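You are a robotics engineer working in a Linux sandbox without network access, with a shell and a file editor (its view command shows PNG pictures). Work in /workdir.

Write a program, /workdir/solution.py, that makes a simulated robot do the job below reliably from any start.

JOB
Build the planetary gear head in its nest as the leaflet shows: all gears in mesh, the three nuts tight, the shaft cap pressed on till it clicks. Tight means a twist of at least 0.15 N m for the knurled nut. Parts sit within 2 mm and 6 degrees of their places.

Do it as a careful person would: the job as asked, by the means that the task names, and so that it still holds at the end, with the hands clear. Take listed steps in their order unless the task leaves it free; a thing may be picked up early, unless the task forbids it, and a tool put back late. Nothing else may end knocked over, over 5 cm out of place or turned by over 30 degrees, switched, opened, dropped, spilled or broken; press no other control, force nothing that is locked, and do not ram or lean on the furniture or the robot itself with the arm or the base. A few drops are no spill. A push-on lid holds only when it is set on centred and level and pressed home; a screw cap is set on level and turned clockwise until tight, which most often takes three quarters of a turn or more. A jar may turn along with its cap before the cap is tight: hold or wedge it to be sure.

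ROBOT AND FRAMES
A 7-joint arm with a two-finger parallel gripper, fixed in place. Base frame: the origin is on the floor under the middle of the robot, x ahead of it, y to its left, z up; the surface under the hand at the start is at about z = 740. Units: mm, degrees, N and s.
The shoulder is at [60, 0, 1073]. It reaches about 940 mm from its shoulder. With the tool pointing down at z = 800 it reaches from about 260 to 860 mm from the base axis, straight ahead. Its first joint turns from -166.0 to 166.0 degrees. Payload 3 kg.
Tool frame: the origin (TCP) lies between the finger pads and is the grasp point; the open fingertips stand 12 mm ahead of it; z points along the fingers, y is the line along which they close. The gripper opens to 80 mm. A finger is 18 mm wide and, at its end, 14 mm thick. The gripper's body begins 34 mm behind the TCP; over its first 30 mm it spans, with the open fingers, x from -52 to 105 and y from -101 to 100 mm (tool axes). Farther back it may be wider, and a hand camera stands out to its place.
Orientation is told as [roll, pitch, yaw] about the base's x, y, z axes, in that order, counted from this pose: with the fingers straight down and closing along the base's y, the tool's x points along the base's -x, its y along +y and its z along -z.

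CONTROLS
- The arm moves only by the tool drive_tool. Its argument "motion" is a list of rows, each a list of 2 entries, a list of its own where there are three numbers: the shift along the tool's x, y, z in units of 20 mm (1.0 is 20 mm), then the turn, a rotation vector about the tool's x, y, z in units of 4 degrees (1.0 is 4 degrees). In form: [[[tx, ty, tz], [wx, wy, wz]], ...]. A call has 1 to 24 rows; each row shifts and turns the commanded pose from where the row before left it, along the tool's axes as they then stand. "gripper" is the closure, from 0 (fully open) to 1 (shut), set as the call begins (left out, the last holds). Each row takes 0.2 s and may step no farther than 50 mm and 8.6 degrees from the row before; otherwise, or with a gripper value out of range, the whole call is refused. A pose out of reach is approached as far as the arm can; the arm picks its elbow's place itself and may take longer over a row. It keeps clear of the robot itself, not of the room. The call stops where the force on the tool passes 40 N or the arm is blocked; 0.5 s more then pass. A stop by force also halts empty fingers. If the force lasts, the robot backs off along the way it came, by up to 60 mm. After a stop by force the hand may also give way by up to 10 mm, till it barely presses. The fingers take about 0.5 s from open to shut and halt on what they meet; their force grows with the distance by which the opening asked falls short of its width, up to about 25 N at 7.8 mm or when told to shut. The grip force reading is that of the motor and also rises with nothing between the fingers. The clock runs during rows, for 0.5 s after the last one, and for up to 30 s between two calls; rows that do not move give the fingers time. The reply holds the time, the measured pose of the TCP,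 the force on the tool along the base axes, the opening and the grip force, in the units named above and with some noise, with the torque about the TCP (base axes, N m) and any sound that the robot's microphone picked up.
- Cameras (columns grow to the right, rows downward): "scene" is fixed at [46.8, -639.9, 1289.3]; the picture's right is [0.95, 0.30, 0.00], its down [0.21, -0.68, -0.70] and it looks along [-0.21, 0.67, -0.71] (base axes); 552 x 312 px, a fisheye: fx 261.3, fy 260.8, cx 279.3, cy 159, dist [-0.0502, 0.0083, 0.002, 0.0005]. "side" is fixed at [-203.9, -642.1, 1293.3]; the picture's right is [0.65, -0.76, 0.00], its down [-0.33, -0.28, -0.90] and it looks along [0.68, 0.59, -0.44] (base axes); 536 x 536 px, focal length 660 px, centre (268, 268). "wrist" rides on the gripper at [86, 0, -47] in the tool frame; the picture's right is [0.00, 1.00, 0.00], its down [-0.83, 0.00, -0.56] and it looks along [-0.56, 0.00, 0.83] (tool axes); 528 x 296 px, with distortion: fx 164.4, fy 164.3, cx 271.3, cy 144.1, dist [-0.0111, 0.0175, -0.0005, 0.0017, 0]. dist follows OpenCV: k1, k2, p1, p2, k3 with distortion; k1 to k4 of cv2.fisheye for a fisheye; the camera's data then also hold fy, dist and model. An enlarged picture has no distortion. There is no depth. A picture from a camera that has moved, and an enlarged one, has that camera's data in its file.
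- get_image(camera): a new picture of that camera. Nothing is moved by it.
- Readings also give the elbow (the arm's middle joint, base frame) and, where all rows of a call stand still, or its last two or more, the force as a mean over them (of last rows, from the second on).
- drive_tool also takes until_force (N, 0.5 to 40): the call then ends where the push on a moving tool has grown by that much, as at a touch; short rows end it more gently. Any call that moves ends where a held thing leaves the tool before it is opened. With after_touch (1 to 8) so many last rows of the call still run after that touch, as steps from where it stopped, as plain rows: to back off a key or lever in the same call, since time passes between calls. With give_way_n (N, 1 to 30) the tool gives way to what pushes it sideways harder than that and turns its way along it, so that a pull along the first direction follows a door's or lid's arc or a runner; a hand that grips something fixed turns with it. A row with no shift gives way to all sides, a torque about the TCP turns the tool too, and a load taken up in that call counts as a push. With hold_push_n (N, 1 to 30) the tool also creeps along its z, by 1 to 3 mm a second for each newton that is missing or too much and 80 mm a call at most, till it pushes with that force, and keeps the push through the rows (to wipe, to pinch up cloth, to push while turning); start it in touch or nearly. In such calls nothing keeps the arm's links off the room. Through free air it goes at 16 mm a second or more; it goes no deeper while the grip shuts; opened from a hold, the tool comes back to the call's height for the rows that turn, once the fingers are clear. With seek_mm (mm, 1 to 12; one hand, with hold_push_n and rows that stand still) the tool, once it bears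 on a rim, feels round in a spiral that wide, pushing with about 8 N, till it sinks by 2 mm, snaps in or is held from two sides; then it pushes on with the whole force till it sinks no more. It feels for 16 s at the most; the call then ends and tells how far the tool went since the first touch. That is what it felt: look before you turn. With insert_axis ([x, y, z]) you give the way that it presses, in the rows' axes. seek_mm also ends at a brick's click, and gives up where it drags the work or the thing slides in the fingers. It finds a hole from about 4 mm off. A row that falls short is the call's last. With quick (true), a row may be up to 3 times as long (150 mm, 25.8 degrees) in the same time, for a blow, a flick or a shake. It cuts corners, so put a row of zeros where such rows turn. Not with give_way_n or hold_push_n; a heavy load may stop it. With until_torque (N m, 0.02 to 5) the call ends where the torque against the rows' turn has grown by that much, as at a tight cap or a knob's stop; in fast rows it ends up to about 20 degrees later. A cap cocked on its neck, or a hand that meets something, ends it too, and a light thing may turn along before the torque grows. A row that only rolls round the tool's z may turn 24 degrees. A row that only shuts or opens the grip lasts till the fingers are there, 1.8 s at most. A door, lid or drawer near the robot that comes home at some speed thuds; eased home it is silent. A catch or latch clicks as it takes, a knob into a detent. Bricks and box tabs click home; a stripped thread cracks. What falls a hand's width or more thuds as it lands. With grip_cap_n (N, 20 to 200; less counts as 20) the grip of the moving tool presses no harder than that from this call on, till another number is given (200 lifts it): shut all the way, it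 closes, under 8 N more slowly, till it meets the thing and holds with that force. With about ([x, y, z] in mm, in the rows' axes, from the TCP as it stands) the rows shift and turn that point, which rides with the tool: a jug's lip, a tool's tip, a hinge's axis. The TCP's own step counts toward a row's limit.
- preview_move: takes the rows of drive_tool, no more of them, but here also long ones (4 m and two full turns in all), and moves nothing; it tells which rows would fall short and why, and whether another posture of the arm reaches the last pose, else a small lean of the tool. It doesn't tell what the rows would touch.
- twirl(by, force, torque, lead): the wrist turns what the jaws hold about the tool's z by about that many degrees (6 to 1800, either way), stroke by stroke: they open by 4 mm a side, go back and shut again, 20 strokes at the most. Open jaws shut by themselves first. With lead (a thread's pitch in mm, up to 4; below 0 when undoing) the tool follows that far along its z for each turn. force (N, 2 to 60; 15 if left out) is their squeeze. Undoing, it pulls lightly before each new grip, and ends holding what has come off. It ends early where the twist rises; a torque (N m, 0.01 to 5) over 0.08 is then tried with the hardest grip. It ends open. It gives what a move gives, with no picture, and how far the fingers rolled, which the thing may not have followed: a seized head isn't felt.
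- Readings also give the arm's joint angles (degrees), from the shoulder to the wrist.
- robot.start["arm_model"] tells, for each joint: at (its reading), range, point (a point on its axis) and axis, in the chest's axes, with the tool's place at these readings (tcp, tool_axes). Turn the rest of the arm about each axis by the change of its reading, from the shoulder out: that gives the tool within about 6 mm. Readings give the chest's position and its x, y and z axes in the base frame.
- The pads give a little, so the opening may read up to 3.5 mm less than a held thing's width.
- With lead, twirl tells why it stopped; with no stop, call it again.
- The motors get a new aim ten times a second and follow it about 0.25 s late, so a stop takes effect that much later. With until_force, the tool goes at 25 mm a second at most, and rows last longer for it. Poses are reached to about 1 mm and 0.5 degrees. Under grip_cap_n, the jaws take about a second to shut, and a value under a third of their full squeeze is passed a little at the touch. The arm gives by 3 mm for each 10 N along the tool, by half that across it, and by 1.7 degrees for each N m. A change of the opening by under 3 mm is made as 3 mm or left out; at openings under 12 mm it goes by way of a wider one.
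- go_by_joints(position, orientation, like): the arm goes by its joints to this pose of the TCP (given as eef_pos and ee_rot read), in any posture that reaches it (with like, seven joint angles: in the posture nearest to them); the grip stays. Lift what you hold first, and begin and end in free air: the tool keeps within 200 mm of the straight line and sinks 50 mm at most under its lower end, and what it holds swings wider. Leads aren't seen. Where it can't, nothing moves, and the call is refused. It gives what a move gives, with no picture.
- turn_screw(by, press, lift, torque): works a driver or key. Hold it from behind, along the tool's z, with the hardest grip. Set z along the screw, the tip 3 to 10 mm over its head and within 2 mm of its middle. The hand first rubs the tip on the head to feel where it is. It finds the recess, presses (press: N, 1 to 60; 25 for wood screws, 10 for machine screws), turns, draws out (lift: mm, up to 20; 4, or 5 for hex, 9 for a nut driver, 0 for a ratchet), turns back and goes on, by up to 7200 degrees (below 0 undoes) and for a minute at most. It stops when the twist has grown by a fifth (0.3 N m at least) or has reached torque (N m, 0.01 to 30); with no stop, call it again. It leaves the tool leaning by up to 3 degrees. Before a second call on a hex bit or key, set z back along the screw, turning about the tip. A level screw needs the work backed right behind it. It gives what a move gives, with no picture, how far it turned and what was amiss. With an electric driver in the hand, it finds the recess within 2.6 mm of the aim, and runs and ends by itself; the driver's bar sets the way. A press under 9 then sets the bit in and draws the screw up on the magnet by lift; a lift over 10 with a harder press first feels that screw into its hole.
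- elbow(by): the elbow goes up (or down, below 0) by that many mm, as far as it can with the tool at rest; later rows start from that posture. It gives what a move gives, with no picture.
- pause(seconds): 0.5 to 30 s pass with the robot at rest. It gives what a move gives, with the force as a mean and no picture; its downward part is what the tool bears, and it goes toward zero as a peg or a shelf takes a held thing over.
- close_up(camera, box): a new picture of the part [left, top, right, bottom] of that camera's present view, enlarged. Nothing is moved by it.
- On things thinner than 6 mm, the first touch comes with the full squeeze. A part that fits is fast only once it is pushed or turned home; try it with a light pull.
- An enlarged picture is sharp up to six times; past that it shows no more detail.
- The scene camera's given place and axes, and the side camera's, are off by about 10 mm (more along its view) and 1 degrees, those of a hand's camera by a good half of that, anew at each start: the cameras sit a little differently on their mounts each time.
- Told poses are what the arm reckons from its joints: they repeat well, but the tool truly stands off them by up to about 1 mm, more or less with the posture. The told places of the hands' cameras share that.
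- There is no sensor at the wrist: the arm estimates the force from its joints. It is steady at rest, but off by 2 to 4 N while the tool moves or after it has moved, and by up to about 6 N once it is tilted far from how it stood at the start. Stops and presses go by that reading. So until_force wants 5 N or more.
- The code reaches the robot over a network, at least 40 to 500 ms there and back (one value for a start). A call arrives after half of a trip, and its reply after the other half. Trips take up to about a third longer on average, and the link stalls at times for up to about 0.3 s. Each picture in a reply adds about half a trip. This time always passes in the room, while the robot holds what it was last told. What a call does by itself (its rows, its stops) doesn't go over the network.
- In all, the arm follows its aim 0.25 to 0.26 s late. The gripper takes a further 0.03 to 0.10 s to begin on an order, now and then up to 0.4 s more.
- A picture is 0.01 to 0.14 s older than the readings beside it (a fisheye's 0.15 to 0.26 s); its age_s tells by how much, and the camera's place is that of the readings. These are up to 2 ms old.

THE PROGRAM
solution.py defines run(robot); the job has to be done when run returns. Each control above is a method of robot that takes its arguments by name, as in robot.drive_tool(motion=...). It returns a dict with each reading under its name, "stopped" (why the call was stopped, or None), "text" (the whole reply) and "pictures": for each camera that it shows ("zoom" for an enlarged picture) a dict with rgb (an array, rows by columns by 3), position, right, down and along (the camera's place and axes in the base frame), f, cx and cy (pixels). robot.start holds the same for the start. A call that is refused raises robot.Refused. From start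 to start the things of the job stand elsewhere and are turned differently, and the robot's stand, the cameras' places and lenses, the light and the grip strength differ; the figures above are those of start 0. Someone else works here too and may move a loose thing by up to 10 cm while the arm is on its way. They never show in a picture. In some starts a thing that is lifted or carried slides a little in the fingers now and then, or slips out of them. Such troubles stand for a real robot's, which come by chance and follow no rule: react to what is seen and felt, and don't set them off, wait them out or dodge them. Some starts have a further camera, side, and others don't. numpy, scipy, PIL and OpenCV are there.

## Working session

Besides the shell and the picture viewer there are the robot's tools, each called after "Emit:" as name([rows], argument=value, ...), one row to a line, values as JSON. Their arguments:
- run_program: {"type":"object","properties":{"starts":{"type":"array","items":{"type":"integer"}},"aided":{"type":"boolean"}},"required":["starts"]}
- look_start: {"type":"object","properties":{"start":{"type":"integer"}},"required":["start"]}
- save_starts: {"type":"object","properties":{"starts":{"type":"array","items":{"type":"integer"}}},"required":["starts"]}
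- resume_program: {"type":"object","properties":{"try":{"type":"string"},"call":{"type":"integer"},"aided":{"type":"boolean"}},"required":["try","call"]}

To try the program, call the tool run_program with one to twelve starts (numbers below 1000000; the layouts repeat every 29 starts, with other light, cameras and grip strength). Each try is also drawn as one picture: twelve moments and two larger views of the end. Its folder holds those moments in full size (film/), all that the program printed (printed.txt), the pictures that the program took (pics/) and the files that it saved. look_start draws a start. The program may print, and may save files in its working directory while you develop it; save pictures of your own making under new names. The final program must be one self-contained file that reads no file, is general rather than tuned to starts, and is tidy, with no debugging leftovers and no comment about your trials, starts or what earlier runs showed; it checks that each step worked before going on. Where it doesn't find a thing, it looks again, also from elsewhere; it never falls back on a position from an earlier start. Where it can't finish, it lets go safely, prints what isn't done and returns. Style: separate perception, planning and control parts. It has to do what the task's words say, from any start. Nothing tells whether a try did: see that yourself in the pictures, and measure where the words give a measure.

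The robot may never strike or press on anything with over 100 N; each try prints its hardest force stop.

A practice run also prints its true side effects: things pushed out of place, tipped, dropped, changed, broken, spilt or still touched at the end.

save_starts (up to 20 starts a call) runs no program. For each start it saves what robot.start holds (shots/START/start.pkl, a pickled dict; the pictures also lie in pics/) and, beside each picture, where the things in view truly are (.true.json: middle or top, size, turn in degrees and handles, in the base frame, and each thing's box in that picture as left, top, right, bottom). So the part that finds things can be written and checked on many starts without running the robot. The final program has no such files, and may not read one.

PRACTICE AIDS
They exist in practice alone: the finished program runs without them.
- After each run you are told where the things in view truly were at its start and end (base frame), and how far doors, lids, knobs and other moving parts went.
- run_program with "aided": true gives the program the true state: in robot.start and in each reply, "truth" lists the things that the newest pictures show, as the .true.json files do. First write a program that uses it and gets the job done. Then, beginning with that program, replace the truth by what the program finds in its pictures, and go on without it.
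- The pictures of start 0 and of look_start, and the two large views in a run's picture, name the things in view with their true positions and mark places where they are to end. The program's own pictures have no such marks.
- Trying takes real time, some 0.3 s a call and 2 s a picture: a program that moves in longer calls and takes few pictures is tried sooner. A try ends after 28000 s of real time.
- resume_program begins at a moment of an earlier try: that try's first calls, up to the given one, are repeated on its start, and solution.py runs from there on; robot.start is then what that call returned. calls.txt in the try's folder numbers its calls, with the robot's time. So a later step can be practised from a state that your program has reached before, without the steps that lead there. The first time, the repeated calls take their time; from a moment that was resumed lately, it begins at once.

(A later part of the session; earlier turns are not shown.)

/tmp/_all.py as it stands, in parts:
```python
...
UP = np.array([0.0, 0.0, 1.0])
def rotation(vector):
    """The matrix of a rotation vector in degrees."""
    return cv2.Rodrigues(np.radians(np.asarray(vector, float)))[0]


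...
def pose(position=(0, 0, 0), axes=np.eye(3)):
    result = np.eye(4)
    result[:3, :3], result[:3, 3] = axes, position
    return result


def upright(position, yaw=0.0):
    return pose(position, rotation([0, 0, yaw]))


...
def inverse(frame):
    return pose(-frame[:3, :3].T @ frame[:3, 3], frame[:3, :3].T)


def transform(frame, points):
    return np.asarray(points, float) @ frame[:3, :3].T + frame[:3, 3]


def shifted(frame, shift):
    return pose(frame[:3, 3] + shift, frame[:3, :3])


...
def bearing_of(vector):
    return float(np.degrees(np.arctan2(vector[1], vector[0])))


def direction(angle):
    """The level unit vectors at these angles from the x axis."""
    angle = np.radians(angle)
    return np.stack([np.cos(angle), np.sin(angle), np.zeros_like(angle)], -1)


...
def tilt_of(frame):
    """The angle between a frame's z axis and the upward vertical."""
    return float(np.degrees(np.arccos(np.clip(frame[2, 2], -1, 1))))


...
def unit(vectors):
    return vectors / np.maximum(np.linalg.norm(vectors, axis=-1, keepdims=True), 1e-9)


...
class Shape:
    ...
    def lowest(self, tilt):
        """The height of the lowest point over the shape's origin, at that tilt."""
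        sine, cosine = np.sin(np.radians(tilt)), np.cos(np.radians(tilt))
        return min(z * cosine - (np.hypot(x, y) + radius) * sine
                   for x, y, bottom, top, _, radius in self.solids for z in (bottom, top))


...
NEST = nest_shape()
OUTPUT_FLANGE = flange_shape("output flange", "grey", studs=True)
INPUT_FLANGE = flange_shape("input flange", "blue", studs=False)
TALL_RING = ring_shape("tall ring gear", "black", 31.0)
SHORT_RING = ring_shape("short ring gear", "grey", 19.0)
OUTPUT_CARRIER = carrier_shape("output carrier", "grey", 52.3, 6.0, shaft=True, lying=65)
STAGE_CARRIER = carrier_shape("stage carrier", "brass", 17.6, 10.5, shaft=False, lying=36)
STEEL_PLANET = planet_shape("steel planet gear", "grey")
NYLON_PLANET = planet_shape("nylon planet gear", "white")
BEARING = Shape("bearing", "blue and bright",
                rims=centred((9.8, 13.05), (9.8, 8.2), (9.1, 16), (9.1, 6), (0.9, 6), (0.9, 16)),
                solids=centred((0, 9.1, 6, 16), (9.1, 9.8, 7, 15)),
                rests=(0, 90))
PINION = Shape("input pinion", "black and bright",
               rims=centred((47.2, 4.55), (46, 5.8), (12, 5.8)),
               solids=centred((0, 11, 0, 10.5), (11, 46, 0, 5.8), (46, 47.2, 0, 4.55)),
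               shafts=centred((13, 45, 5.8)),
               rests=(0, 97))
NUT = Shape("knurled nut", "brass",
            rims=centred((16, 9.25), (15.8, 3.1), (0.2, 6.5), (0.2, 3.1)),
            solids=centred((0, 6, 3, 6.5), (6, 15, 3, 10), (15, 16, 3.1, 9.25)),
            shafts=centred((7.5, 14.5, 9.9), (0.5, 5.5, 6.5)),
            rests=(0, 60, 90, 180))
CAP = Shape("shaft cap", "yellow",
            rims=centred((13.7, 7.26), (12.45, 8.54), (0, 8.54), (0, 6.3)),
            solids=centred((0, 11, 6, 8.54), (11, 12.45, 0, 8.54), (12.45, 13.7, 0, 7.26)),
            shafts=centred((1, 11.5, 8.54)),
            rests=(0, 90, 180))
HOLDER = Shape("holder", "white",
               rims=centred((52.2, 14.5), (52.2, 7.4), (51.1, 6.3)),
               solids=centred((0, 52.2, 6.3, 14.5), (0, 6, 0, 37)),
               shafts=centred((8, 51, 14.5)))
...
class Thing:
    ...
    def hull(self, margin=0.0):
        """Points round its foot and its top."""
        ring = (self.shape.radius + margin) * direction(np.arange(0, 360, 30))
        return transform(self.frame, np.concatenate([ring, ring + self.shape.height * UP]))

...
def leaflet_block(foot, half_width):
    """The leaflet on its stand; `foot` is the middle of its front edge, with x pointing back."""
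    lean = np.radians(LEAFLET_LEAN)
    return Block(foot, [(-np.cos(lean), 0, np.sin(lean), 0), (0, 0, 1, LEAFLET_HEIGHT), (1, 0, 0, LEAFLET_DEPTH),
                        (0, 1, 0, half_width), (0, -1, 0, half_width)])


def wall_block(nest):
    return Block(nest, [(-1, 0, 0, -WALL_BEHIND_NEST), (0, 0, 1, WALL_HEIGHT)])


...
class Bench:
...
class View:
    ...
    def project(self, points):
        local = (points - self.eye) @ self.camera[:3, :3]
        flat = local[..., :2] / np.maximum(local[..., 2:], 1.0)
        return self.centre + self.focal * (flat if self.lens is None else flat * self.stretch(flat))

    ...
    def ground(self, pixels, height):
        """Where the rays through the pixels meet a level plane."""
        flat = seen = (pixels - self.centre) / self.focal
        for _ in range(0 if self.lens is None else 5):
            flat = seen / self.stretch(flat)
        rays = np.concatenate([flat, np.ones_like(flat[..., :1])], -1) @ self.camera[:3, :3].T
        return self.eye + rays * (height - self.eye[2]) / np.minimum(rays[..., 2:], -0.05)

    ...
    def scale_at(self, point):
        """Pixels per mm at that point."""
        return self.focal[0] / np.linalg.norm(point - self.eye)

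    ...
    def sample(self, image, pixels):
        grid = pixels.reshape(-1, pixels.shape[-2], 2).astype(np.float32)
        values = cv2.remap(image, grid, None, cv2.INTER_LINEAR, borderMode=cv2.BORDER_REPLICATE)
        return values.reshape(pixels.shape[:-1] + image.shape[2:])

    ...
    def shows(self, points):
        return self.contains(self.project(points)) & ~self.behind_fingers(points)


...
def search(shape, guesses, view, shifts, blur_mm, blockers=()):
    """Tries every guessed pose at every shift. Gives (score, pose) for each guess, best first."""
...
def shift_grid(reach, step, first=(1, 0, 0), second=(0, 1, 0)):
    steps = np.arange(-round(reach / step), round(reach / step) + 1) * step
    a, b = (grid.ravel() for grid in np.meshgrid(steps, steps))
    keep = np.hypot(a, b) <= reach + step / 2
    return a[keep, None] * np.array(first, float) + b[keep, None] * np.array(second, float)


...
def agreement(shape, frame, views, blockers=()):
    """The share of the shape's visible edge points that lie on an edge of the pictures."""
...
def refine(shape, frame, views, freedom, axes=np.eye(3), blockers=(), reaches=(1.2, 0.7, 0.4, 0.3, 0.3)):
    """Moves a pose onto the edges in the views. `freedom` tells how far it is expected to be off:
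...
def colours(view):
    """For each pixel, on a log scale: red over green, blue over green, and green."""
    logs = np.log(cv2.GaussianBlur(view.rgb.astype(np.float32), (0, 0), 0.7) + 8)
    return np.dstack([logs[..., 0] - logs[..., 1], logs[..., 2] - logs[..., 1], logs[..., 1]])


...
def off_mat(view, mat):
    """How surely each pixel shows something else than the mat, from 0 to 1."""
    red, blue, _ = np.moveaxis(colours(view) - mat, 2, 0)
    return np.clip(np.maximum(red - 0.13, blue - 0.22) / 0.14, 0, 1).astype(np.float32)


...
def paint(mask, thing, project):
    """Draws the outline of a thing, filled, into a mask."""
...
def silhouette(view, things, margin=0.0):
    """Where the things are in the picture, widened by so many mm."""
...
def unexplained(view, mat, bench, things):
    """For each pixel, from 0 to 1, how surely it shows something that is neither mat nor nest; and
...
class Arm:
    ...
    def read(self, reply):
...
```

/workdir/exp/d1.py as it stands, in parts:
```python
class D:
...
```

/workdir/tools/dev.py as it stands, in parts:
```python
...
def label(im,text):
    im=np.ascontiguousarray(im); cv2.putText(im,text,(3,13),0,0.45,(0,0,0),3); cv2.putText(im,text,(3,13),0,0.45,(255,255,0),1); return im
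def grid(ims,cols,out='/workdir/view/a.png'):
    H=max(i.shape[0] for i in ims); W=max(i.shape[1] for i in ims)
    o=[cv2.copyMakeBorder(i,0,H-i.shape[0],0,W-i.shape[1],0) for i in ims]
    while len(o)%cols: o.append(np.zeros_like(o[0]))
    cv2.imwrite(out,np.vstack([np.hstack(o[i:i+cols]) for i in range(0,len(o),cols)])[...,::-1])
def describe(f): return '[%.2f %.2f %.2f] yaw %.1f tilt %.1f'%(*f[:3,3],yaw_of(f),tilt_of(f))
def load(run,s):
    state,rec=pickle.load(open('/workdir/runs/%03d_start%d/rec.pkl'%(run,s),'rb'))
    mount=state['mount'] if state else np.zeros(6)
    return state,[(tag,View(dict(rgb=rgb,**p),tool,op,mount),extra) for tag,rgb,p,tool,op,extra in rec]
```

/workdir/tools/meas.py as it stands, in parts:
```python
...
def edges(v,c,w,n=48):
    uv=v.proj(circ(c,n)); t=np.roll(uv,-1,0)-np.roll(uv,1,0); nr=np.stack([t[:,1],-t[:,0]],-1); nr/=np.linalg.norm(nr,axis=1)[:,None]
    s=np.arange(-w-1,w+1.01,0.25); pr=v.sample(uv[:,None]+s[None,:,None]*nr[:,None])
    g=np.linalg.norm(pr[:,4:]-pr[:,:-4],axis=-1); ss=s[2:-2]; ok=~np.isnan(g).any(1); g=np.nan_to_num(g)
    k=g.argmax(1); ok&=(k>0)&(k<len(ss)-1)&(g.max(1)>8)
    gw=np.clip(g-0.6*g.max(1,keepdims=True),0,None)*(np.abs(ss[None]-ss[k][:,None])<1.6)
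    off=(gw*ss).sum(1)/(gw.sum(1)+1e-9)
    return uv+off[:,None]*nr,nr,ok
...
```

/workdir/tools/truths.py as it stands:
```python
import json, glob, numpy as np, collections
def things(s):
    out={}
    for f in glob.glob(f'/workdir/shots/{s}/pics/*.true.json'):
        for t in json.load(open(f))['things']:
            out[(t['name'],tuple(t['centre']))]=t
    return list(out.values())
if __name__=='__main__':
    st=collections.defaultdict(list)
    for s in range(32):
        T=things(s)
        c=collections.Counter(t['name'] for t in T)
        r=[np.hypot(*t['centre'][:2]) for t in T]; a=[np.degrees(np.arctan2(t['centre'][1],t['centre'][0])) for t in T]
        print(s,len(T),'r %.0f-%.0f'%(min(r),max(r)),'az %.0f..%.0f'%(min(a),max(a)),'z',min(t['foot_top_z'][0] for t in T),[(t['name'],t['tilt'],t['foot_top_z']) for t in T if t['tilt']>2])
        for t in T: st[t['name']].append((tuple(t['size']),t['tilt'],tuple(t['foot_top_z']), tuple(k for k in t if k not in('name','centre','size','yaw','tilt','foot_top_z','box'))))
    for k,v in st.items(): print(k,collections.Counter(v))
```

View /workdir/view/a.png

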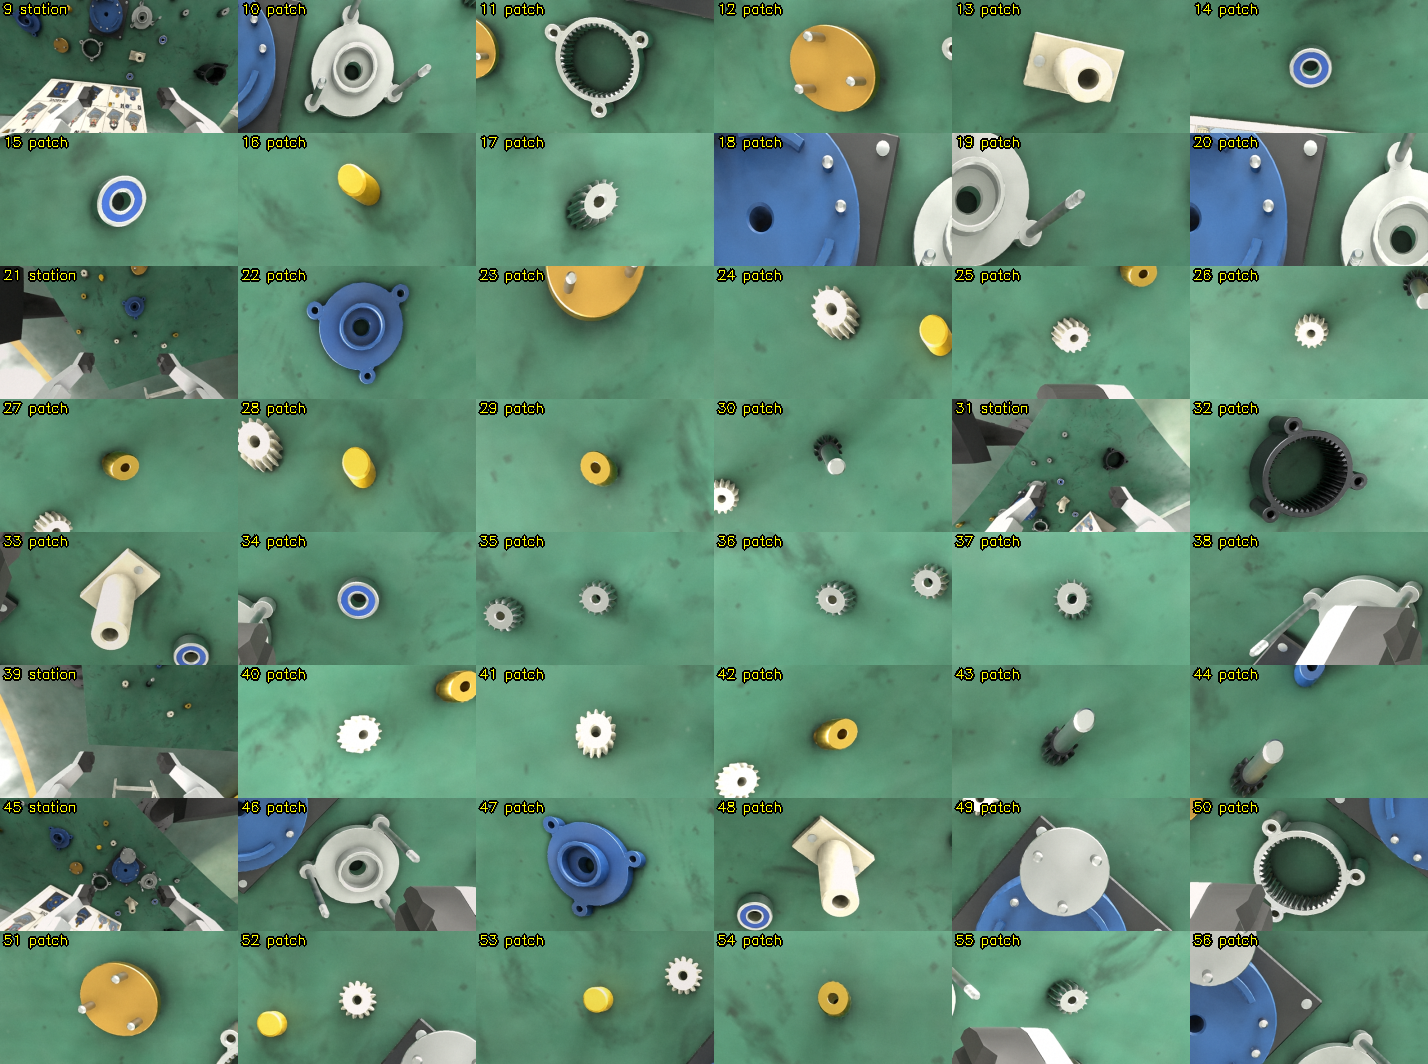

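```bash
cd /workdir; cat > src/27_identify.py <<'E'


def resting_poses(shape, point):
    """The ways in which the shape can rest on a level surface, with its middle over that point."""
    frames = []
    for tilt in shape.rests:
        if tilt in (0, 180):
            yaws = np.arange(0, 120, 8) if shape.period == 120 else np.arange(0, 180, 10) if shape is HOLDER else [0]
        else:
            yaws = np.arange(0, 360, 15)
        for yaw in yaws:
            axes = rotation([0, 0, yaw]) @ rotation([0, tilt, 0])
            aside = axes[:, 2] * shape.height / 2 * [1, 1, 0]
            frames.append(pose(point - aside - shape.lowest(tilt) * UP, axes))
    return frames


def match_patch(shape, view, evidence, patch):
    """Lays the shape's outlines on the patch, a set of points on the table. `evidence` is positive where the
    picture shows something strange and negative where it shows the mat. Gives (mm² explained, pose), best first."""
    middle = patch.mean(0)
    shrink = min(1.0, 18 / (shape.radius + shape.height / 2) / view.scale_at(middle))
    small = cv2.resize(evidence, None, fx=shrink, fy=shrink, interpolation=cv2.INTER_AREA)
    inside = np.zeros(small.shape, np.uint8)
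    cv2.fillConvexPoly(inside, cv2.convexHull(np.round(view.project(patch) * shrink).astype(np.int32)), 1)
    results = []
    for frame in resting_poses(shape, middle):
        anchor = Thing(shape, frame).middle
        origin = view.project(anchor) * shrink - 24
        stamp = paint(np.zeros((49, 49), np.uint8), Thing(shape, frame), lambda p: view.project(p) * shrink - origin)
        sums = cv2.filter2D(small, -1, stamp.astype(np.float32), borderType=cv2.BORDER_CONSTANT) - 1e4 * (inside == 0)
        pixel = (np.array(np.unravel_index(sums.argmax(), sums.shape)[::-1]) + 0.5) / shrink - 0.5
        results.append((sums.max() / (shrink * view.scale_at(middle)) ** 2,
                        shifted(frame, view.ground(pixel, anchor[2]) - anchor)))
    return sorted(results, key=lambda result: -result[0])


def spins_of(shape, frame, step=8):
    """The pose, turned about the shape's own axis to all angles that look different."""
    return [frame @ upright([0, 0, 0], spin) for spin in (np.arange(0, 120, step) if shape.period == 120 else [0])]


def fit_resting(shape, guesses, view, reach, blockers=()):
    """The resting pose near one of the guesses that lies best on the view's edges."""
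    found = search(shape, guesses, view, shift_grid(reach, reach / 7), reach / 12, blockers)
    if not found:
        return None
    frame = found[0][1]
    lying = 5 < tilt_of(frame) < 175
    spin = 3 if shape.period == 120 else 0
    if lying:
        frame = refine(shape, frame, [view], [2, 2, 0, 0, 0, 8], blockers=blockers, reaches=(2, 1.5, 1, 0.7))
        return refine(shape, frame, [view], [1, 1, 1, 2, 2, spin], frame[:3, :3], blockers)
    return refine(shape, frame, [view], [2, 2, 0, 0, 0, spin], blockers=blockers)


def looks_of(thing, view, mat, strange, hidden):
    """The share of the thing's outline that is not mat, and its colour there as against the mat round it."""
    within = silhouette(view, [thing]) & ~hidden
    border = silhouette(view, [thing], 14.0) & ~silhouette(view, [thing], 4.0) & (strange < 0.2) & ~hidden
    tints = colours(view)
    shown = within & (strange > 0.5)
    if shown.sum() < 20:
        return 0.0, np.zeros(3)
    return shown.sum() / within.sum(), np.median(tints[shown], 0) - (np.median(tints[border], 0) if border.any() else mat)
E
cat > tools/id1.py <<'E'
exec(open('/workdir/tools/dev.py').read())
from truths import things
SH=[OUTPUT_FLANGE,INPUT_FLANGE,TALL_RING,SHORT_RING,OUTPUT_CARRIER,STAGE_CARRIER,STEEL_PLANET,NYLON_PLANET,BEARING,PINION,NUT,CAP,HOLDER]
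def bench_of(st):
    table,nest,foot,half=st['bench']; return Bench(table=table,nest=nest,blocks=[wall_block(nest),leaflet_block(foot,half)],fixed=[Thing(NEST,nest)])
if __name__=='__main__':
    s=int(sys.argv[1]); st,rec=load(25,s); b=bench_of(st); mat=st['mat']
    for t in things(s): print(t['name'],t['centre'],t['size'],t['tilt'])
    for i,(tag,v,e) in enumerate(rec[:int(sys.argv[2])]):
        if tag!='patch': continue
        t0=time.time(); strange,hidden=unexplained(v,mat,b,b.fixed); ev=((strange*1.6-0.6)*~hidden).astype(np.float32); out=[]
        for sh in SH:
            m=match_patch(sh,v,ev,e[0]); out.append((m[0][0],sh,m))
        t1=time.time(); out.sort(key=lambda o:-o[0]); print(i,e[0].mean(0),'%.2f'%(t1-t0))
        for a,sh,m in out[:5]:
            g=[f for k in m[:3] for f in (spins_of(sh,k[1]) if tilt_of(k[1])>5 or sh.radius<30 else [k[1]])]
            f=fit_resting(sh,g,v,5)
            if f is None: continue
            p,c=looks_of(Thing(sh,f),v,mat,strange,hidden)
            print('    %-18s area %5.0f agree %.2f pure %.2f'%(sh.name,a,agreement(sh,f,[v]),p),c,describe(f))
E
cd tools; python3 id1.py 4 28
```

```text
output flange [288.0, 475.0, 776.0] [90.0, 92.0, 72.0] 0
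gear head bearing [261.0, 582.0, 745.0] [32.0, 32.0, 10.0] 0
gear head bearing [452.0, 643.0, 745.0] [32.0, 32.0, 10.0] 0
output carrier [384.0, 335.0, 778.0] [56.0, 56.0, 64.0] 0
stage carrier [610.0, 377.0, 755.0] [56.0, 56.0, 29.0] 0
tall ring gear [163.0, 818.0, 755.0] [90.0, 92.0, 31.0] 0
short ring gear [519.0, 447.0, 749.0] [90.0, 92.0, 19.0] 0
steel planet gear [157.0, 542.0, 746.0] [25.0, 25.0, 12.0] 0
steel planet gear [167.0, 472.0, 746.0] [25.0, 25.0, 12.0] 0
steel planet gear [58.0, 614.0, 746.0] [25.0, 25.0, 12.0] 0
nylon planet gear [639.0, 86.0, 746.0] [25.0, 25.0, 12.0] 0
nylon planet gear [438.0, 285.0, 746.0] [25.0, 25.0, 12.0] 0
nylon planet gear [844.0, 147.0, 746.0] [25.0, 25.0, 12.0] 0
input pinion [697.0, 150.0, 763.0] [20.0, 20.0, 47.0] 0
input flange [645.0, 249.0, 749.0] [90.0, 92.0, 18.0] 0
knurled nut [472.0, 66.0, 748.0] [20.0, 20.0, 16.0] 0
10 [288.06 467.93 740.  ] 0.75
    input flange       area  8319 agree 0.61 pure 0.95 [0.37 0.15 0.52] [292.25 470.19 740.00] yaw 1.5 tilt 0.0
    output flange      area  8126 agree 0.72 pure 0.94 [0.38 0.15 0.42] [292.24 470.22 740.00] yaw 1.6 tilt 0.0
    holder             area  7543 agree 0.20 pure 0.93 [0.36 0.15 0.6 ] [295.93 470.61 740.00] yaw 0.0 tilt 0.0
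    output carrier     area  6366 agree 0.14 pure 0.95 [0.37 0.17 0.62] [310.40 481.50 740.00] yaw 24.3 tilt 0.0
    stage carrier      area  4852 agree 0.21 pure 0.95 [0.35 0.14 0.56] [292.71 459.11 745.79] yaw 131.0 tilt 35.7
11 [523.21 446.99 740.  ] 0.67
    short ring gear    area  2094 agree 0.54 pure 0.68 [0.38 0.16 0.68] [516.94 451.14 740.00] yaw 46.9 tilt 0.0
    tall ring gear     area  1374 agree 0.23 pure 0.55 [0.39 0.17 0.6 ] [514.07 454.02 740.00] yaw 47.9 tilt 0.0
    input pinion       area   687 agree 0.33 pure 0.62 [0.39 0.16 0.65] [542.40 413.40 751.00] yaw -12.5 tilt 96.0
    knurled nut        area   470 agree 0.33 pure 0.68 [0.42 0.17 0.4 ] [535.42 397.13 745.74] yaw 104.2 tilt 60.4
    steel planet gear  area   459 agree 0.23 pure 0.75 [0.41 0.16 0.41] [535.51 408.30 740.00] yaw 0.0 tilt 0.0
12 [619.35 365.34 740.  ] 0.60
    stage carrier      area  5201 agree 0.43 pure 0.99 [ 0.65 -0.52  0.2 ] [608.88 372.88 740.00] yaw 126.8 tilt 0.0
    output carrier     area  4708 agree 0.16 pure 0.85 [ 0.66 -0.52  0.17] [637.12 345.95 745.92] yaw -144.8 tilt 65.4
    input flange       area  2461 agree 0.06 pure 0.55 [ 0.68 -0.51  0.19] [626.17 372.46 740.00] yaw 47.1 tilt 0.0
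    holder             area  2386 agree 0.07 pure 0.54 [ 0.66 -0.51  0.15] [616.59 364.01 740.00] yaw 50.0 tilt 0.0
    output flange      area  2087 agree 0.06 pure 0.53 [ 0.68 -0.51  0.18] [625.12 373.04 740.00] yaw 48.0 tilt 0.0
13 [380.6 584.6 740. ] 0.45
    stage carrier      area  2156 agree 0.12 pure 0.90 [0.45 0.09 0.58] [377.77 576.67 746.21] yaw 54.0 tilt 36.0
    output carrier     area  2026 agree 0.15 pure 0.69 [0.46 0.08 0.56] [380.20 568.22 740.00] yaw 55.2 tilt 0.0
    holder             area  1443 agree 0.64 pure 0.59 [0.46 0.08 0.53] [380.50 583.71 740.00] yaw 50.0 tilt 0.0
    input flange       area  1037 agree 0.08 pure 0.53 [0.46 0.08 0.51] [387.74 596.93 740.00] yaw 32.5 tilt 0.0
    bearing            area  1007 agree 0.09 pure 0.99 [0.45 0.08 0.52] [390.04 568.35 740.00] yaw -0.0 tilt 0.0
14 [457.09 645.19 740.  ] 0.47
    bearing            area   637 agree 0.91 pure 0.80 [0.31 0.31 0.13] [455.77 641.47 740.00] yaw 0.0 tilt 0.0
    input pinion       area   409 agree 0.25 pure 0.71 [0.27 0.32 0.05] [453.44 634.57 740.00] yaw 0.0 tilt 0.0
    steel planet gear  area   397 agree 0.46 pure 0.80 [0.2  0.51 0.03] [449.11 635.35 751.45] yaw 59.2 tilt 89.9
    nylon planet gear  area   397 agree 0.46 pure 0.80 [0.2  0.51 0.03] [449.11 635.35 751.45] yaw 59.2 tilt 89.9
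    knurled nut        area   319 agree 0.32 pure 0.80 [0.22 0.42 0.03] [446.99 649.22 745.64] yaw -60.7 tilt 59.9
15 [259.37 585.2  740.  ] 0.50
    bearing            area  1029 agree 0.86 pure 0.82 [0.27 0.22 0.04] [264.18 583.07 740.00] yaw 0.0 tilt 0.0
    steel planet gear  area   696 agree 0.58 pure 0.89 [ 0.14  0.65 -0.05] [268.87 580.73 751.53] yaw -29.5 tilt 90.2
    nylon planet gear  area   696 agree 0.58 pure 0.89 [ 0.14  0.65 -0.05] [268.87 580.73 751.53] yaw -29.5 tilt 90.2
    input pinion       area   621 agree 0.29 pure 0.74 [ 0.22  0.33 -0.06] [265.63 582.37 740.00] yaw 0.0 tilt 0.0
    knurled nut        area   568 agree 0.37 pure 0.88 [ 0.18  0.53 -0.04] [255.03 583.57 745.43] yaw -21.4 tilt 59.4
16 [498.02 288.5  740.  ] 0.59
    shaft cap          area  1031 agree 0.69 pure 1.00 [ 0.47 -0.76  0.41] [496.35 293.79 753.70] yaw 180.0 tilt 180.0
    knurled nut        area  1011 agree 0.25 pure 0.73 [ 0.46 -0.75  0.43] [498.17 282.48 745.65] yaw 103.6 tilt 59.9
    steel planet gear  area   942 agree 0.33 pure 0.74 [ 0.46 -0.75  0.42] [501.46 298.90 751.45] yaw -118.8 tilt 89.8
    nylon planet gear  area   942 agree 0.33 pure 0.74 [ 0.46 -0.75  0.42] [501.46 298.90 751.45] yaw -118.8 tilt 89.8
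    bearing            area   707 agree 0.20 pure 0.61 [ 0.48 -0.76  0.36] [500.50 298.81 756.22] yaw 45.2 tilt 90.5
17 [150.26 546.71 740.  ] 0.61
    shaft cap          area   877 agree 0.30 pure 0.71 [0.37 0.14 0.45] [158.94 537.88 748.51] yaw 49.8 tilt 89.7
    knurled nut        area   869 agree 0.20 pure 0.68 [0.39 0.15 0.34] [149.60 553.03 745.68] yaw -41.7 tilt 59.9
    steel planet gear  area   818 agree 0.28 pure 0.72 [0.38 0.15 0.42] [166.70 540.81 751.50] yaw 149.4 tilt 89.9
    nylon planet gear  area   818 agree 0.28 pure 0.72 [0.38 0.15 0.42] [166.70 540.81 751.50] yaw 149.4 tilt 89.9
    bearing            area   518 agree 0.19 pure 0.49 [0.39 0.15 0.36] [165.06 543.16 755.97] yaw 104.3 tilt 89.7
18 [337.42 382.07 740.  ] 0.48
    output carrier     area  1549 agree 0.14 pure 0.68 [ 0.37 -0.37 -0.16] [357.53 369.94 746.03] yaw -160.8 tilt 65.7
    stage carrier      area  1511 agree 0.14 pure 0.63 [ 0.37 -0.36 -0.2 ] [325.13 407.13 746.31] yaw 45.0 tilt 36.1
    input pinion       area  1067 agree 0.11 pure 0.90 [ 0.35 -0.33 -0.24] [335.97 429.34 751.77] yaw 77.7 tilt 97.0
    bearing            area   826 agree 0.09 pure 0.60 [ 0.37 -0.37 -0.18] [332.99 393.18 756.07] yaw 29.1 tilt 89.6
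    output flange      area   772 agree 0.06 pure 0.39 [ 0.37 -0.37 -0.23] [338.49 411.68 740.00] yaw 16.1 tilt 0.0
19 [233.52 506.84 740.  ] 0.51
    steel planet gear  area   139 agree 0.62 pure 0.45 [0.37 0.15 0.16] [242.36 498.71 751.56] yaw -89.4 tilt 90.3
    nylon planet gear  area   139 agree 0.62 pure 0.45 [0.37 0.15 0.16] [242.36 498.71 751.56] yaw -89.4 tilt 90.3
    output flange      area   136 agree 0.06 pure 0.34 [0.42 0.16 0.38] [256.28 506.41 740.00] yaw 88.1 tilt 0.0
    bearing            area   121 agree 0.56 pure 0.57 [ 0.35  0.14 -0.17] [250.69 513.83 755.91] yaw -87.4 tilt 89.7
    shaft cap          area    81 agree 0.50 pure 0.47 [ 0.34  0.14 -0.04] [245.40 510.73 748.42] yaw -89.6 tilt 89.6
20 [309.11 394.46 740.  ] 0.49
    output flange      area  2373 agree 0.09 pure 0.52 [ 0.36 -0.37 -0.16] [313.29 412.15 740.00] yaw 32.0 tilt 0.0
    output carrier     area  1712 agree 0.31 pure 0.97 [ 0.36  0.16 -0.24] [339.66 426.04 745.44] yaw -41.0 tilt 65.0
    stage carrier      area  1490 agree 0.17 pure 0.72 [ 0.36 -0.34 -0.21] [311.64 400.98 745.99] yaw -15.4 tilt 35.2
    input flange       area  1382 agree 0.08 pure 0.52 [ 0.36 -0.36 -0.14] [309.88 409.67 740.00] yaw 31.8 tilt 0.0
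    bearing            area  1362 agree 0.19 pure 0.99 [ 0.36 -0.33 -0.19] [320.87 400.49 755.99] yaw 75.0 tilt 90.1
22 [652.07 250.08 740.  ] 0.66
    input flange       area  5728 agree 0.66 pure 0.97 [ 0.12  0.59 -0.24] [651.42 248.36 740.00] yaw 61.8 tilt 0.0
    holder             area  5241 agree 0.65 pure 0.91 [ 0.11  0.59 -0.21] [646.99 244.21 740.00] yaw 40.0 tilt 0.0
    output flange      area  5190 agree 0.57 pure 0.92 [ 0.12  0.59 -0.27] [651.42 248.37 740.00] yaw 61.8 tilt 0.0
    output carrier     area  4217 agree 0.20 pure 0.96 [ 0.09  0.58 -0.18] [643.17 239.62 740.00] yaw 128.5 tilt 0.0
    stage carrier      area  3148 agree 0.19 pure 0.95 [ 0.13  0.59 -0.18] [649.91 256.66 740.00] yaw 63.6 tilt 0.0
23 [616.56 370.81 740.  ] 0.48
    output carrier     area  2553 agree 0.32 pure 0.96 [ 0.63 -0.5   0.38] [609.83 361.18 740.00] yaw 135.4 tilt 0.0
    stage carrier      area  2540 agree 0.20 pure 0.89 [ 0.64 -0.5   0.36] [619.22 357.88 746.25] yaw 116.1 tilt 36.0
    input pinion       area  1751 agree 0.17 pure 0.96 [ 0.63 -0.5   0.42] [603.64 353.91 751.86] yaw -135.3 tilt 97.1
    bearing            area  1719 agree 0.17 pure 1.00 [ 0.62 -0.51  0.53] [615.90 366.37 756.05] yaw -74.9 tilt 89.8
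    steel planet gear  area  1128 agree 0.21 pure 1.00 [ 0.61 -0.5   0.47] [606.54 353.32 751.65] yaw -95.3 tilt 90.3
24 [433.49 290.1  740.  ] 0.52
    steel planet gear  area  1191 agree 0.48 pure 0.99 [0.42 0.16 0.51] [437.37 288.22 740.00] yaw -0.0 tilt 0.0
    nylon planet gear  area  1191 agree 0.48 pure 0.99 [0.42 0.16 0.51] [437.37 288.22 740.00] yaw -0.0 tilt 0.0
    knurled nut        area  1052 agree 0.31 pure 0.94 [0.42 0.11 0.39] [435.94 280.47 745.67] yaw 30.5 tilt 60.1
    bearing            area   983 agree 0.20 pure 0.65 [0.42 0.12 0.39] [440.32 289.11 756.06] yaw -162.6 tilt 90.1
    input pinion       area   917 agree 0.15 pure 0.62 [0.42 0.12 0.39] [450.72 278.78 751.75] yaw -44.8 tilt 97.0
25 [846.9  142.39 740.  ] 0.53
    steel planet gear  area   744 agree 0.54 pure 0.99 [0.45 0.18 0.51] [841.52 143.74 740.00] yaw -0.0 tilt 0.0
    nylon planet gear  area   744 agree 0.54 pure 0.99 [0.45 0.18 0.51] [841.52 143.74 740.00] yaw -0.0 tilt 0.0
    bearing            area   710 agree 0.26 pure 0.89 [0.45 0.18 0.5 ] [832.60 140.25 756.10] yaw -157.6 tilt 90.5
    input pinion       area   695 agree 0.10 pure 0.67 [0.45 0.16 0.46] [841.07 147.57 740.00] yaw -0.0 tilt 0.0
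    knurled nut        area   672 agree 0.34 pure 0.99 [0.45 0.2  0.52] [829.22 143.56 749.95] yaw -0.7 tilt 89.8
26 [636.44  81.87 740.  ] 0.48
    steel planet gear  area   501 agree 0.66 pure 0.99 [0.39 0.14 0.43] [635.98 85.71 740.00] yaw -0.0 tilt 0.0
    nylon planet gear  area   501 agree 0.66 pure 0.99 [0.39 0.14 0.43] [635.98 85.71 740.00] yaw -0.0 tilt 0.0
    knurled nut        area   440 agree 0.24 pure 0.82 [0.38 0.18 0.47] [642.54 75.18 745.64] yaw 122.1 tilt 59.9
    bearing            area   409 agree 0.21 pure 0.69 [0.4  0.11 0.36] [639.16 87.92 755.98] yaw 89.8 tilt 89.5
    input pinion       area   384 agree 0.13 pure 0.72 [0.4  0.15 0.43] [633.05 86.03 740.00] yaw 0.0 tilt 0.0
27 [869.13 205.31 740.  ] 0.61
    knurled nut        area   640 agree 0.86 pure 0.93 [ 0.6  -0.64  0.24] [858.26 205.66 740.00] yaw 0.0 tilt 0.0
    shaft cap          area   629 agree 0.39 pure 0.98 [ 0.61 -0.64  0.26] [854.19 204.32 748.65] yaw -168.9 tilt 90.5
    steel planet gear  area   622 agree 0.35 pure 0.92 [ 0.61 -0.64  0.24] [854.07 210.26 751.46] yaw -62.4 tilt 89.9
    nylon planet gear  area   622 agree 0.35 pure 0.92 [ 0.61 -0.64  0.24] [854.07 210.26 751.46] yaw -62.4 tilt 89.9
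    bearing            area   415 agree 0.17 pure 0.58 [ 0.61 -0.65  0.21] [850.47 203.92 756.22] yaw -81.6 tilt 91.3
```

```bash
cd /workdir; cat > tools/id2.py <<'E'
exec(open('/workdir/tools/id1.py').read().split("if __name__")[0])
import collections
byname={s.name:s for s in SH}; byname['gear head bearing']=BEARING
R=collections.defaultdict(list)
for s in (2,4,7,8,9,12,13,14,17,21,27):
    st,rec=load(25,s); b=bench_of(st); mat=st['mat']; T=[t for t in things(s) if t['name'] in byname]
    for i,(tag,v,e) in enumerate(rec):
        if tag!='patch': continue
        m=e[0].mean(0); d=[np.linalg.norm(v.ground(v.project(np.array(t['centre'],float)),740)-m) for t in T]; k=int(np.argmin(d))
        if d[k]>14 or T[k]['tilt']>5: continue
        sh=byname[T[k]['name']]; strange,hidden=unexplained(v,mat,b,b.fixed)
        f=fit_resting(sh,spins_of(sh,upright([*T[k]['centre'][:2],740]),5),v,12)
        if f is None: continue
        f=fit_resting(sh,[f],v,2); th=Thing(sh,f)
        if not v.shows(th.hull()).mean()>0.8: continue
        p,c=looks_of(th,v,mat,strange,hidden); w=silhouette(v,[th])&(strange>.5)&~hidden; t=colours(v)[w]-mat
        ang=np.degrees(np.arccos(unit(v.eye-f[:3,3])[2]))
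        R[sh.name].append([s,i,ang,agreement(sh,f,[v]),p,*c,(t[:,1]-t[:,0]>0.1).mean(),(t[:,1]<-0.2).mean(),np.median(v.rgb[w][:,1])])
pickle.dump(dict(R),open('/tmp/R.pkl','wb'))
print('agree pure red blue green bluefrac goldfrac G')
for k,r in R.items():
    r=np.array(r); print(k,len(r))
    for q in (0,5,50,95,100): print('    ',np.percentile(r[:,3:],q,axis=0))
E
cd tools; time python3 id2.py
```

```text
agree pure red blue green bluefrac goldfrac G
input flange 21
     [ 0.48  0.96  0.05  0.56 -0.31  0.99  0.   81.  ]
     [ 0.49  0.96  0.06  0.59 -0.3   1.    0.   90.  ]
     [  0.6    0.97   0.09   0.62  -0.24   1.     0.   104.  ]
     [  0.66   0.99   0.12   0.64  -0.18   1.     0.   120.  ]
     [  0.68   0.99   0.12   0.64  -0.17   1.     0.   134.  ]
short ring gear 19
     [  0.38   0.53   0.38   0.15   0.17   0.     0.   147.  ]
     [  0.4    0.59   0.38   0.15   0.18   0.     0.   151.5 ]
     [  0.61   0.73   0.42   0.16   0.42   0.     0.   187.  ]
     [  0.74   0.84   0.44   0.18   0.66   0.     0.   203.9 ]
     [  0.79   0.87   0.44   0.18   0.69   0.     0.   212.  ]
stage carrier 23
     [  0.46   0.96   0.57  -0.55  -0.33   0.     0.9  125.  ]
     [  0.48   0.99   0.59  -0.54  -0.08   0.     0.92 127.7 ]
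     [  0.54   1.     0.69  -0.52   0.17   0.     0.94 149.  ]
     [  0.72   1.     0.72  -0.49   0.25   0.     0.95 187.7 ]
     [  0.74   1.     0.72  -0.45   0.47   0.     0.95 203.  ]
nylon planet gear 76
     [  0.32   0.97   0.32   0.06   0.11   0.     0.   166.  ]
     [  0.39   0.97   0.39   0.1    0.17   0.     0.   187.25]
     [  0.53   0.99   0.46   0.17   0.44   0.     0.   243.5 ]
     [  0.75   1.     0.52   0.31   0.62   0.     0.   254.  ]
     [  0.83   1.     0.54   0.33   0.66   0.     0.01 255.  ]
steel planet gear 75
     [  0.52   0.67   0.3    0.11   0.11   0.     0.   136.  ]
     [  0.57   0.7    0.39   0.14   0.16   0.     0.   153.  ]
     [  0.78   0.76   0.44   0.16   0.28   0.     0.   187.  ]
     [  0.89   0.88   0.48   0.18   0.42   0.     0.   223.  ]
     [  0.92   0.96   0.49   0.19   0.46   0.     0.   254.  ]
bearing 51
     [  0.46   0.7    0.23   0.18  -0.12   0.37   0.   101.  ]
     [  0.64   0.72   0.24   0.19  -0.1    0.38   0.   104.  ]
     [  0.79   0.79   0.3    0.28   0.     0.44   0.   132.  ]
     [  0.9    0.91   0.35   0.35   0.11   0.48   0.   162.  ]
     [  0.92   0.96   0.38   0.4    0.13   0.49   0.   170.  ]
knurled nut 21
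     [  0.63   0.82   0.55  -0.67  -0.26   0.     0.94 136.  ]
     [  0.7    0.83   0.6   -0.66  -0.23   0.     0.94 137.  ]
     [  0.84   0.89   0.65  -0.64   0.16   0.     0.97 162.  ]
     [  0.94   0.96   0.67  -0.6    0.39   0.     0.99 183.5 ]
     [  0.95   0.97   0.68  -0.6    0.41   0.     0.99 191.  ]
input pinion 16
     [ 0.58  0.34  0.28  0.13 -0.52  0.    0.   32.  ]
     [ 0.62  0.39  0.3   0.14 -0.37  0.    0.   73.25]
     [  0.77   0.55   0.38   0.16  -0.08   0.     0.   124.5 ]
     [  0.9    0.65   0.44   0.17   0.26   0.     0.   185.88]
     [  0.95   0.67   0.44   0.18   0.26   0.     0.   194.5 ]
tall ring gear 8
     [ 0.38  0.65  0.34  0.18 -0.89  0.    0.   36.  ]
     [ 0.42  0.65  0.34  0.18 -0.82  0.    0.   42.3 ]
     [ 0.62  0.67  0.39  0.2  -0.62  0.    0.   58.5 ]
     [ 0.75  0.78  0.41  0.2  -0.56  0.    0.   76.05]
     [ 0.77  0.78  0.41  0.21 -0.54  0.    0.   82.  ]
output carrier 6
     [  0.38   0.99   0.36   0.14   0.19   0.     0.   192.  ]
     [  0.4    0.99   0.37   0.15   0.21   0.     0.   192.75]
     [  0.55   1.     0.44   0.16   0.31   0.     0.   202.5 ]
     [  0.66   1.     0.47   0.18   0.53   0.     0.   206.5 ]
     [  0.68   1.     0.47   0.18   0.58   0.     0.   207.  ]
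output flange 10
     [  0.53   0.92   0.36   0.14   0.12   0.     0.   165.  ]
     [  0.55   0.92   0.39   0.14   0.14   0.     0.   168.15]
     [  0.67   0.96   0.44   0.15   0.24   0.     0.   190.5 ]
     [  0.73   0.96   0.46   0.16   0.32   0.     0.   211.55]
     [  0.74   0.96   0.46   0.16   0.33   0.     0.   212.  ]
real	1m22.872s
user	1m22.835s
sys	0m0.516s
```

```bash
cd /workdir; cat > tools/id3.py <<'E'
exec(open('/workdir/tools/id1.py').read().split("if __name__")[0])
R=pickle.load(open('/tmp/R.pkl','rb')); out={}
byname={s.name:s for s in SH}; D={}
ims=[]
for name in ('steel planet gear','nylon planet gear'):
    sh=byname[name]; rows=[]
    for r in R[name]:
        s,i=int(r[0]),int(r[1])
        if s not in D: D={s:load(25,s)}
        st,rec=D[s]; b=bench_of(st); mat=st['mat']; v,e=rec[i][1:]; m=e[0].mean(0)
        f=fit_resting(sh,[upright(v.ground(v.project(m),746)-6*UP)],v,8); f=fit_resting(sh,[f],v,2); th=Thing(sh,f)
        tints=colours(v); strange=off_mat(v,mat)
        border=silhouette(v,[th],14.)&~silhouette(v,[th],4.)&(strange<.2); loc=np.median(tints[border],0)
        eye=transform(inverse(f),v.eye); a=bearing_of(eye)+np.arange(-70,71,3); P=(10.8*direction(a))[None]+np.arange(2,9.1,1)[:,None,None]*UP
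        side=v.sample(tints,v.project(transform(f,P))).reshape(-1,3)-loc
        a=np.arange(0,360,5); top=v.sample(tints,v.project(transform(f,6.5*direction(a)+12*UP))[None])[0]-loc
        rows.append([r[2],*np.median(side,0),np.median(top[:,2]),np.median(side[:,0]+side[:,2]),np.median(side[:,0]+side[:,2])-np.median(top[:,0]+top[:,2])])
        if r[2]<14 or (name[0]=='s' and rows[-1][5]>0) or (name[0]=='n' and rows[-1][5]<0.35): 
            c=v.project(th.middle).astype(int); ims.append(label(cv2.resize(v.rgb[max(0,c[1]-70):c[1]+70,c[0]-70:c[0]+70],(200,200)),'%s %d %.0f %.2f'%(name[0],s,r[2],rows[-1][5])))
    rows=np.array(rows); print(name,'angle side(r b g) top sideR sideR-topR')
    for lo,hi in ((0,15),(15,25),(25,50)):
        k=rows[(rows[:,0]>=lo)&(rows[:,0]<hi)]; print(lo,hi,len(k),k.min(0),k.max(0))
grid(ims[:28],7)
E
cd tools; time python3 id3.py
```

```text
steel planet gear angle side(r b g) top sideR sideR-topR
0 15 8 [ 3.32  0.09 -0.   -0.61  0.24 -0.49 -1.21] [14.01  0.21  0.08 -0.3   0.38 -0.09 -0.87]
15 25 20 [15.73  0.02 -0.04 -0.72  0.2  -0.7  -1.47] [25.    0.28  0.11 -0.07  0.45  0.2  -0.63]
25 50 47 [25.87 -0.09 -0.05 -0.88  0.12 -0.87 -1.6 ] [44.09  0.33  0.14 -0.12  0.52  0.21 -0.75]
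nylon planet gear angle side(r b g) top sideR sideR-topR
0 15 7 [ 4.37  0.4   0.05 -0.02  0.34  0.43 -0.59] [10.24  0.48  0.16  0.35  0.62  0.81 -0.14]
15 25 20 [15.12  0.38  0.04 -0.15  0.23  0.27 -0.71] [23.82  0.52  0.27  0.56  0.66  1.07 -0.  ]
25 50 49 [25.17  0.32 -0.01 -0.5   0.32 -0.12 -1.12] [44.26  0.51  0.21  0.57  0.68  1.08 -0.  ]
real	0m8.315s
user	0m8.054s
sys	0m0.448s
```

View /workdir/view/a.png

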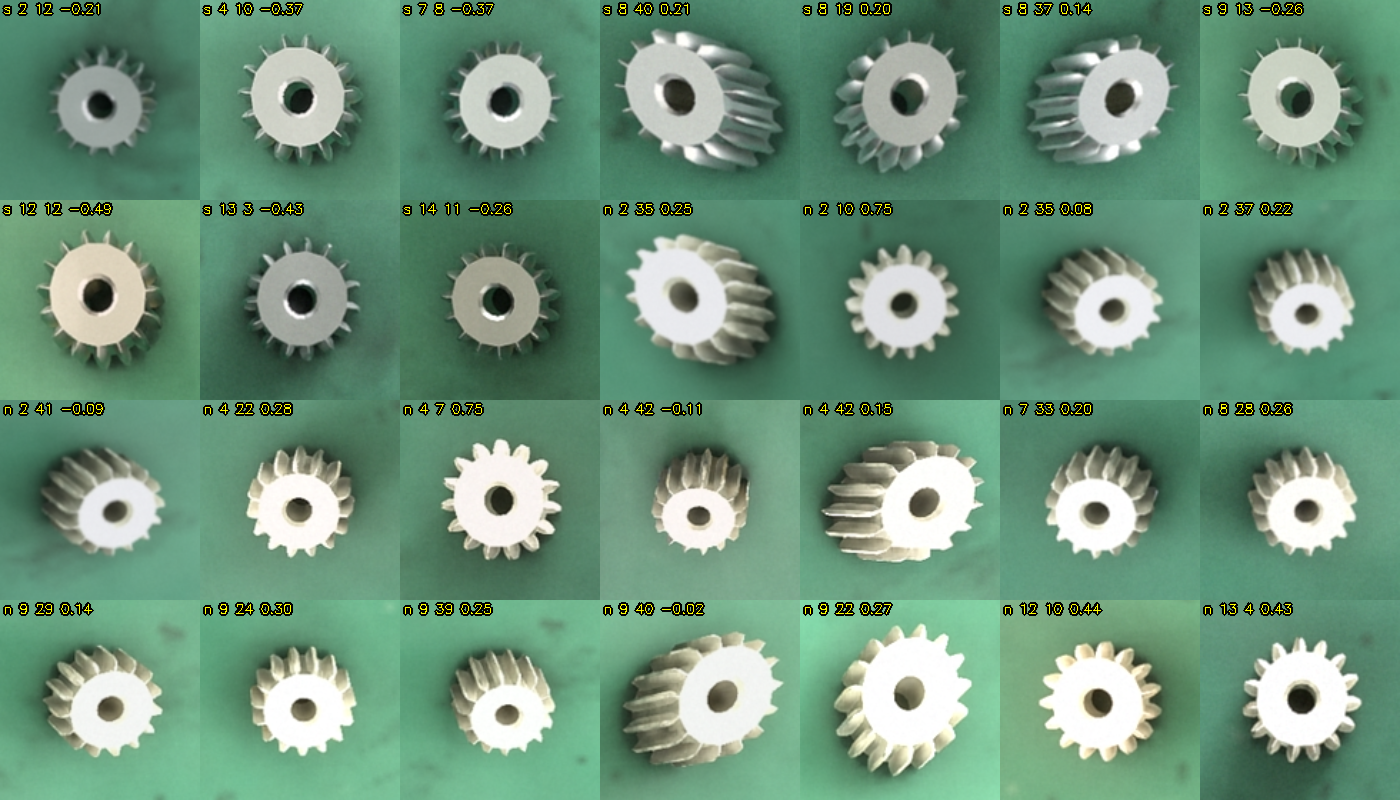

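```bash
cd /workdir; python3 - <<'E'
s=open('tools/id3.py').read()
s=s.replace("rows.append([r[2],*np.median(side,0),np.median(top[:,2]),np.median(side[:,0]+side[:,2]),np.median(side[:,0]+side[:,2])-np.median(top[:,0]+top[:,2])])",
"w=tints[silhouette(v,[th])]-loc; rows.append([r[2],np.percentile(side[:,0],20),np.median(side[:,0]-side[:,1]),np.percentile(w[:,0],15),np.percentile(w[:,0],15)/np.percentile(w[:,0],75),np.percentile(w[:,0],25)/np.percentile(w[:,0],75),np.percentile(w[:,0]-0.5*w[:,1],20)])")
open('tools/id3.py','w').write(s)
E
cd tools; python3 id3.py
```

```text
steel planet gear angle side(r b g) top sideR sideR-topR
0 15 8 [3.32 0.02 0.08 0.08 0.18 0.42 0.12] [14.01  0.11  0.15  0.18  0.41  0.66  0.19]
15 25 20 [15.73 -0.07  0.02  0.05  0.11  0.33  0.08] [25.    0.22  0.2   0.23  0.51  0.68  0.23]
25 50 47 [25.87 -0.14 -0.03 -0.09 -0.3  -0.05 -0.04] [44.09  0.28  0.2   0.32  0.64  0.77  0.27]
nylon planet gear angle side(r b g) top sideR sideR-topR
0 15 7 [4.37 0.29 0.26 0.36 0.86 0.94 0.22] [10.24  0.43  0.39  0.45  0.98  0.99  0.43]
15 25 20 [15.12  0.35  0.16  0.37  0.84  0.89  0.27] [23.82  0.49  0.4   0.49  0.99  0.99  0.45]
25 50 49 [25.17  0.29  0.22  0.3   0.81  0.85  0.24] [44.26  0.5   0.41  0.5   0.99  1.    0.43]
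```

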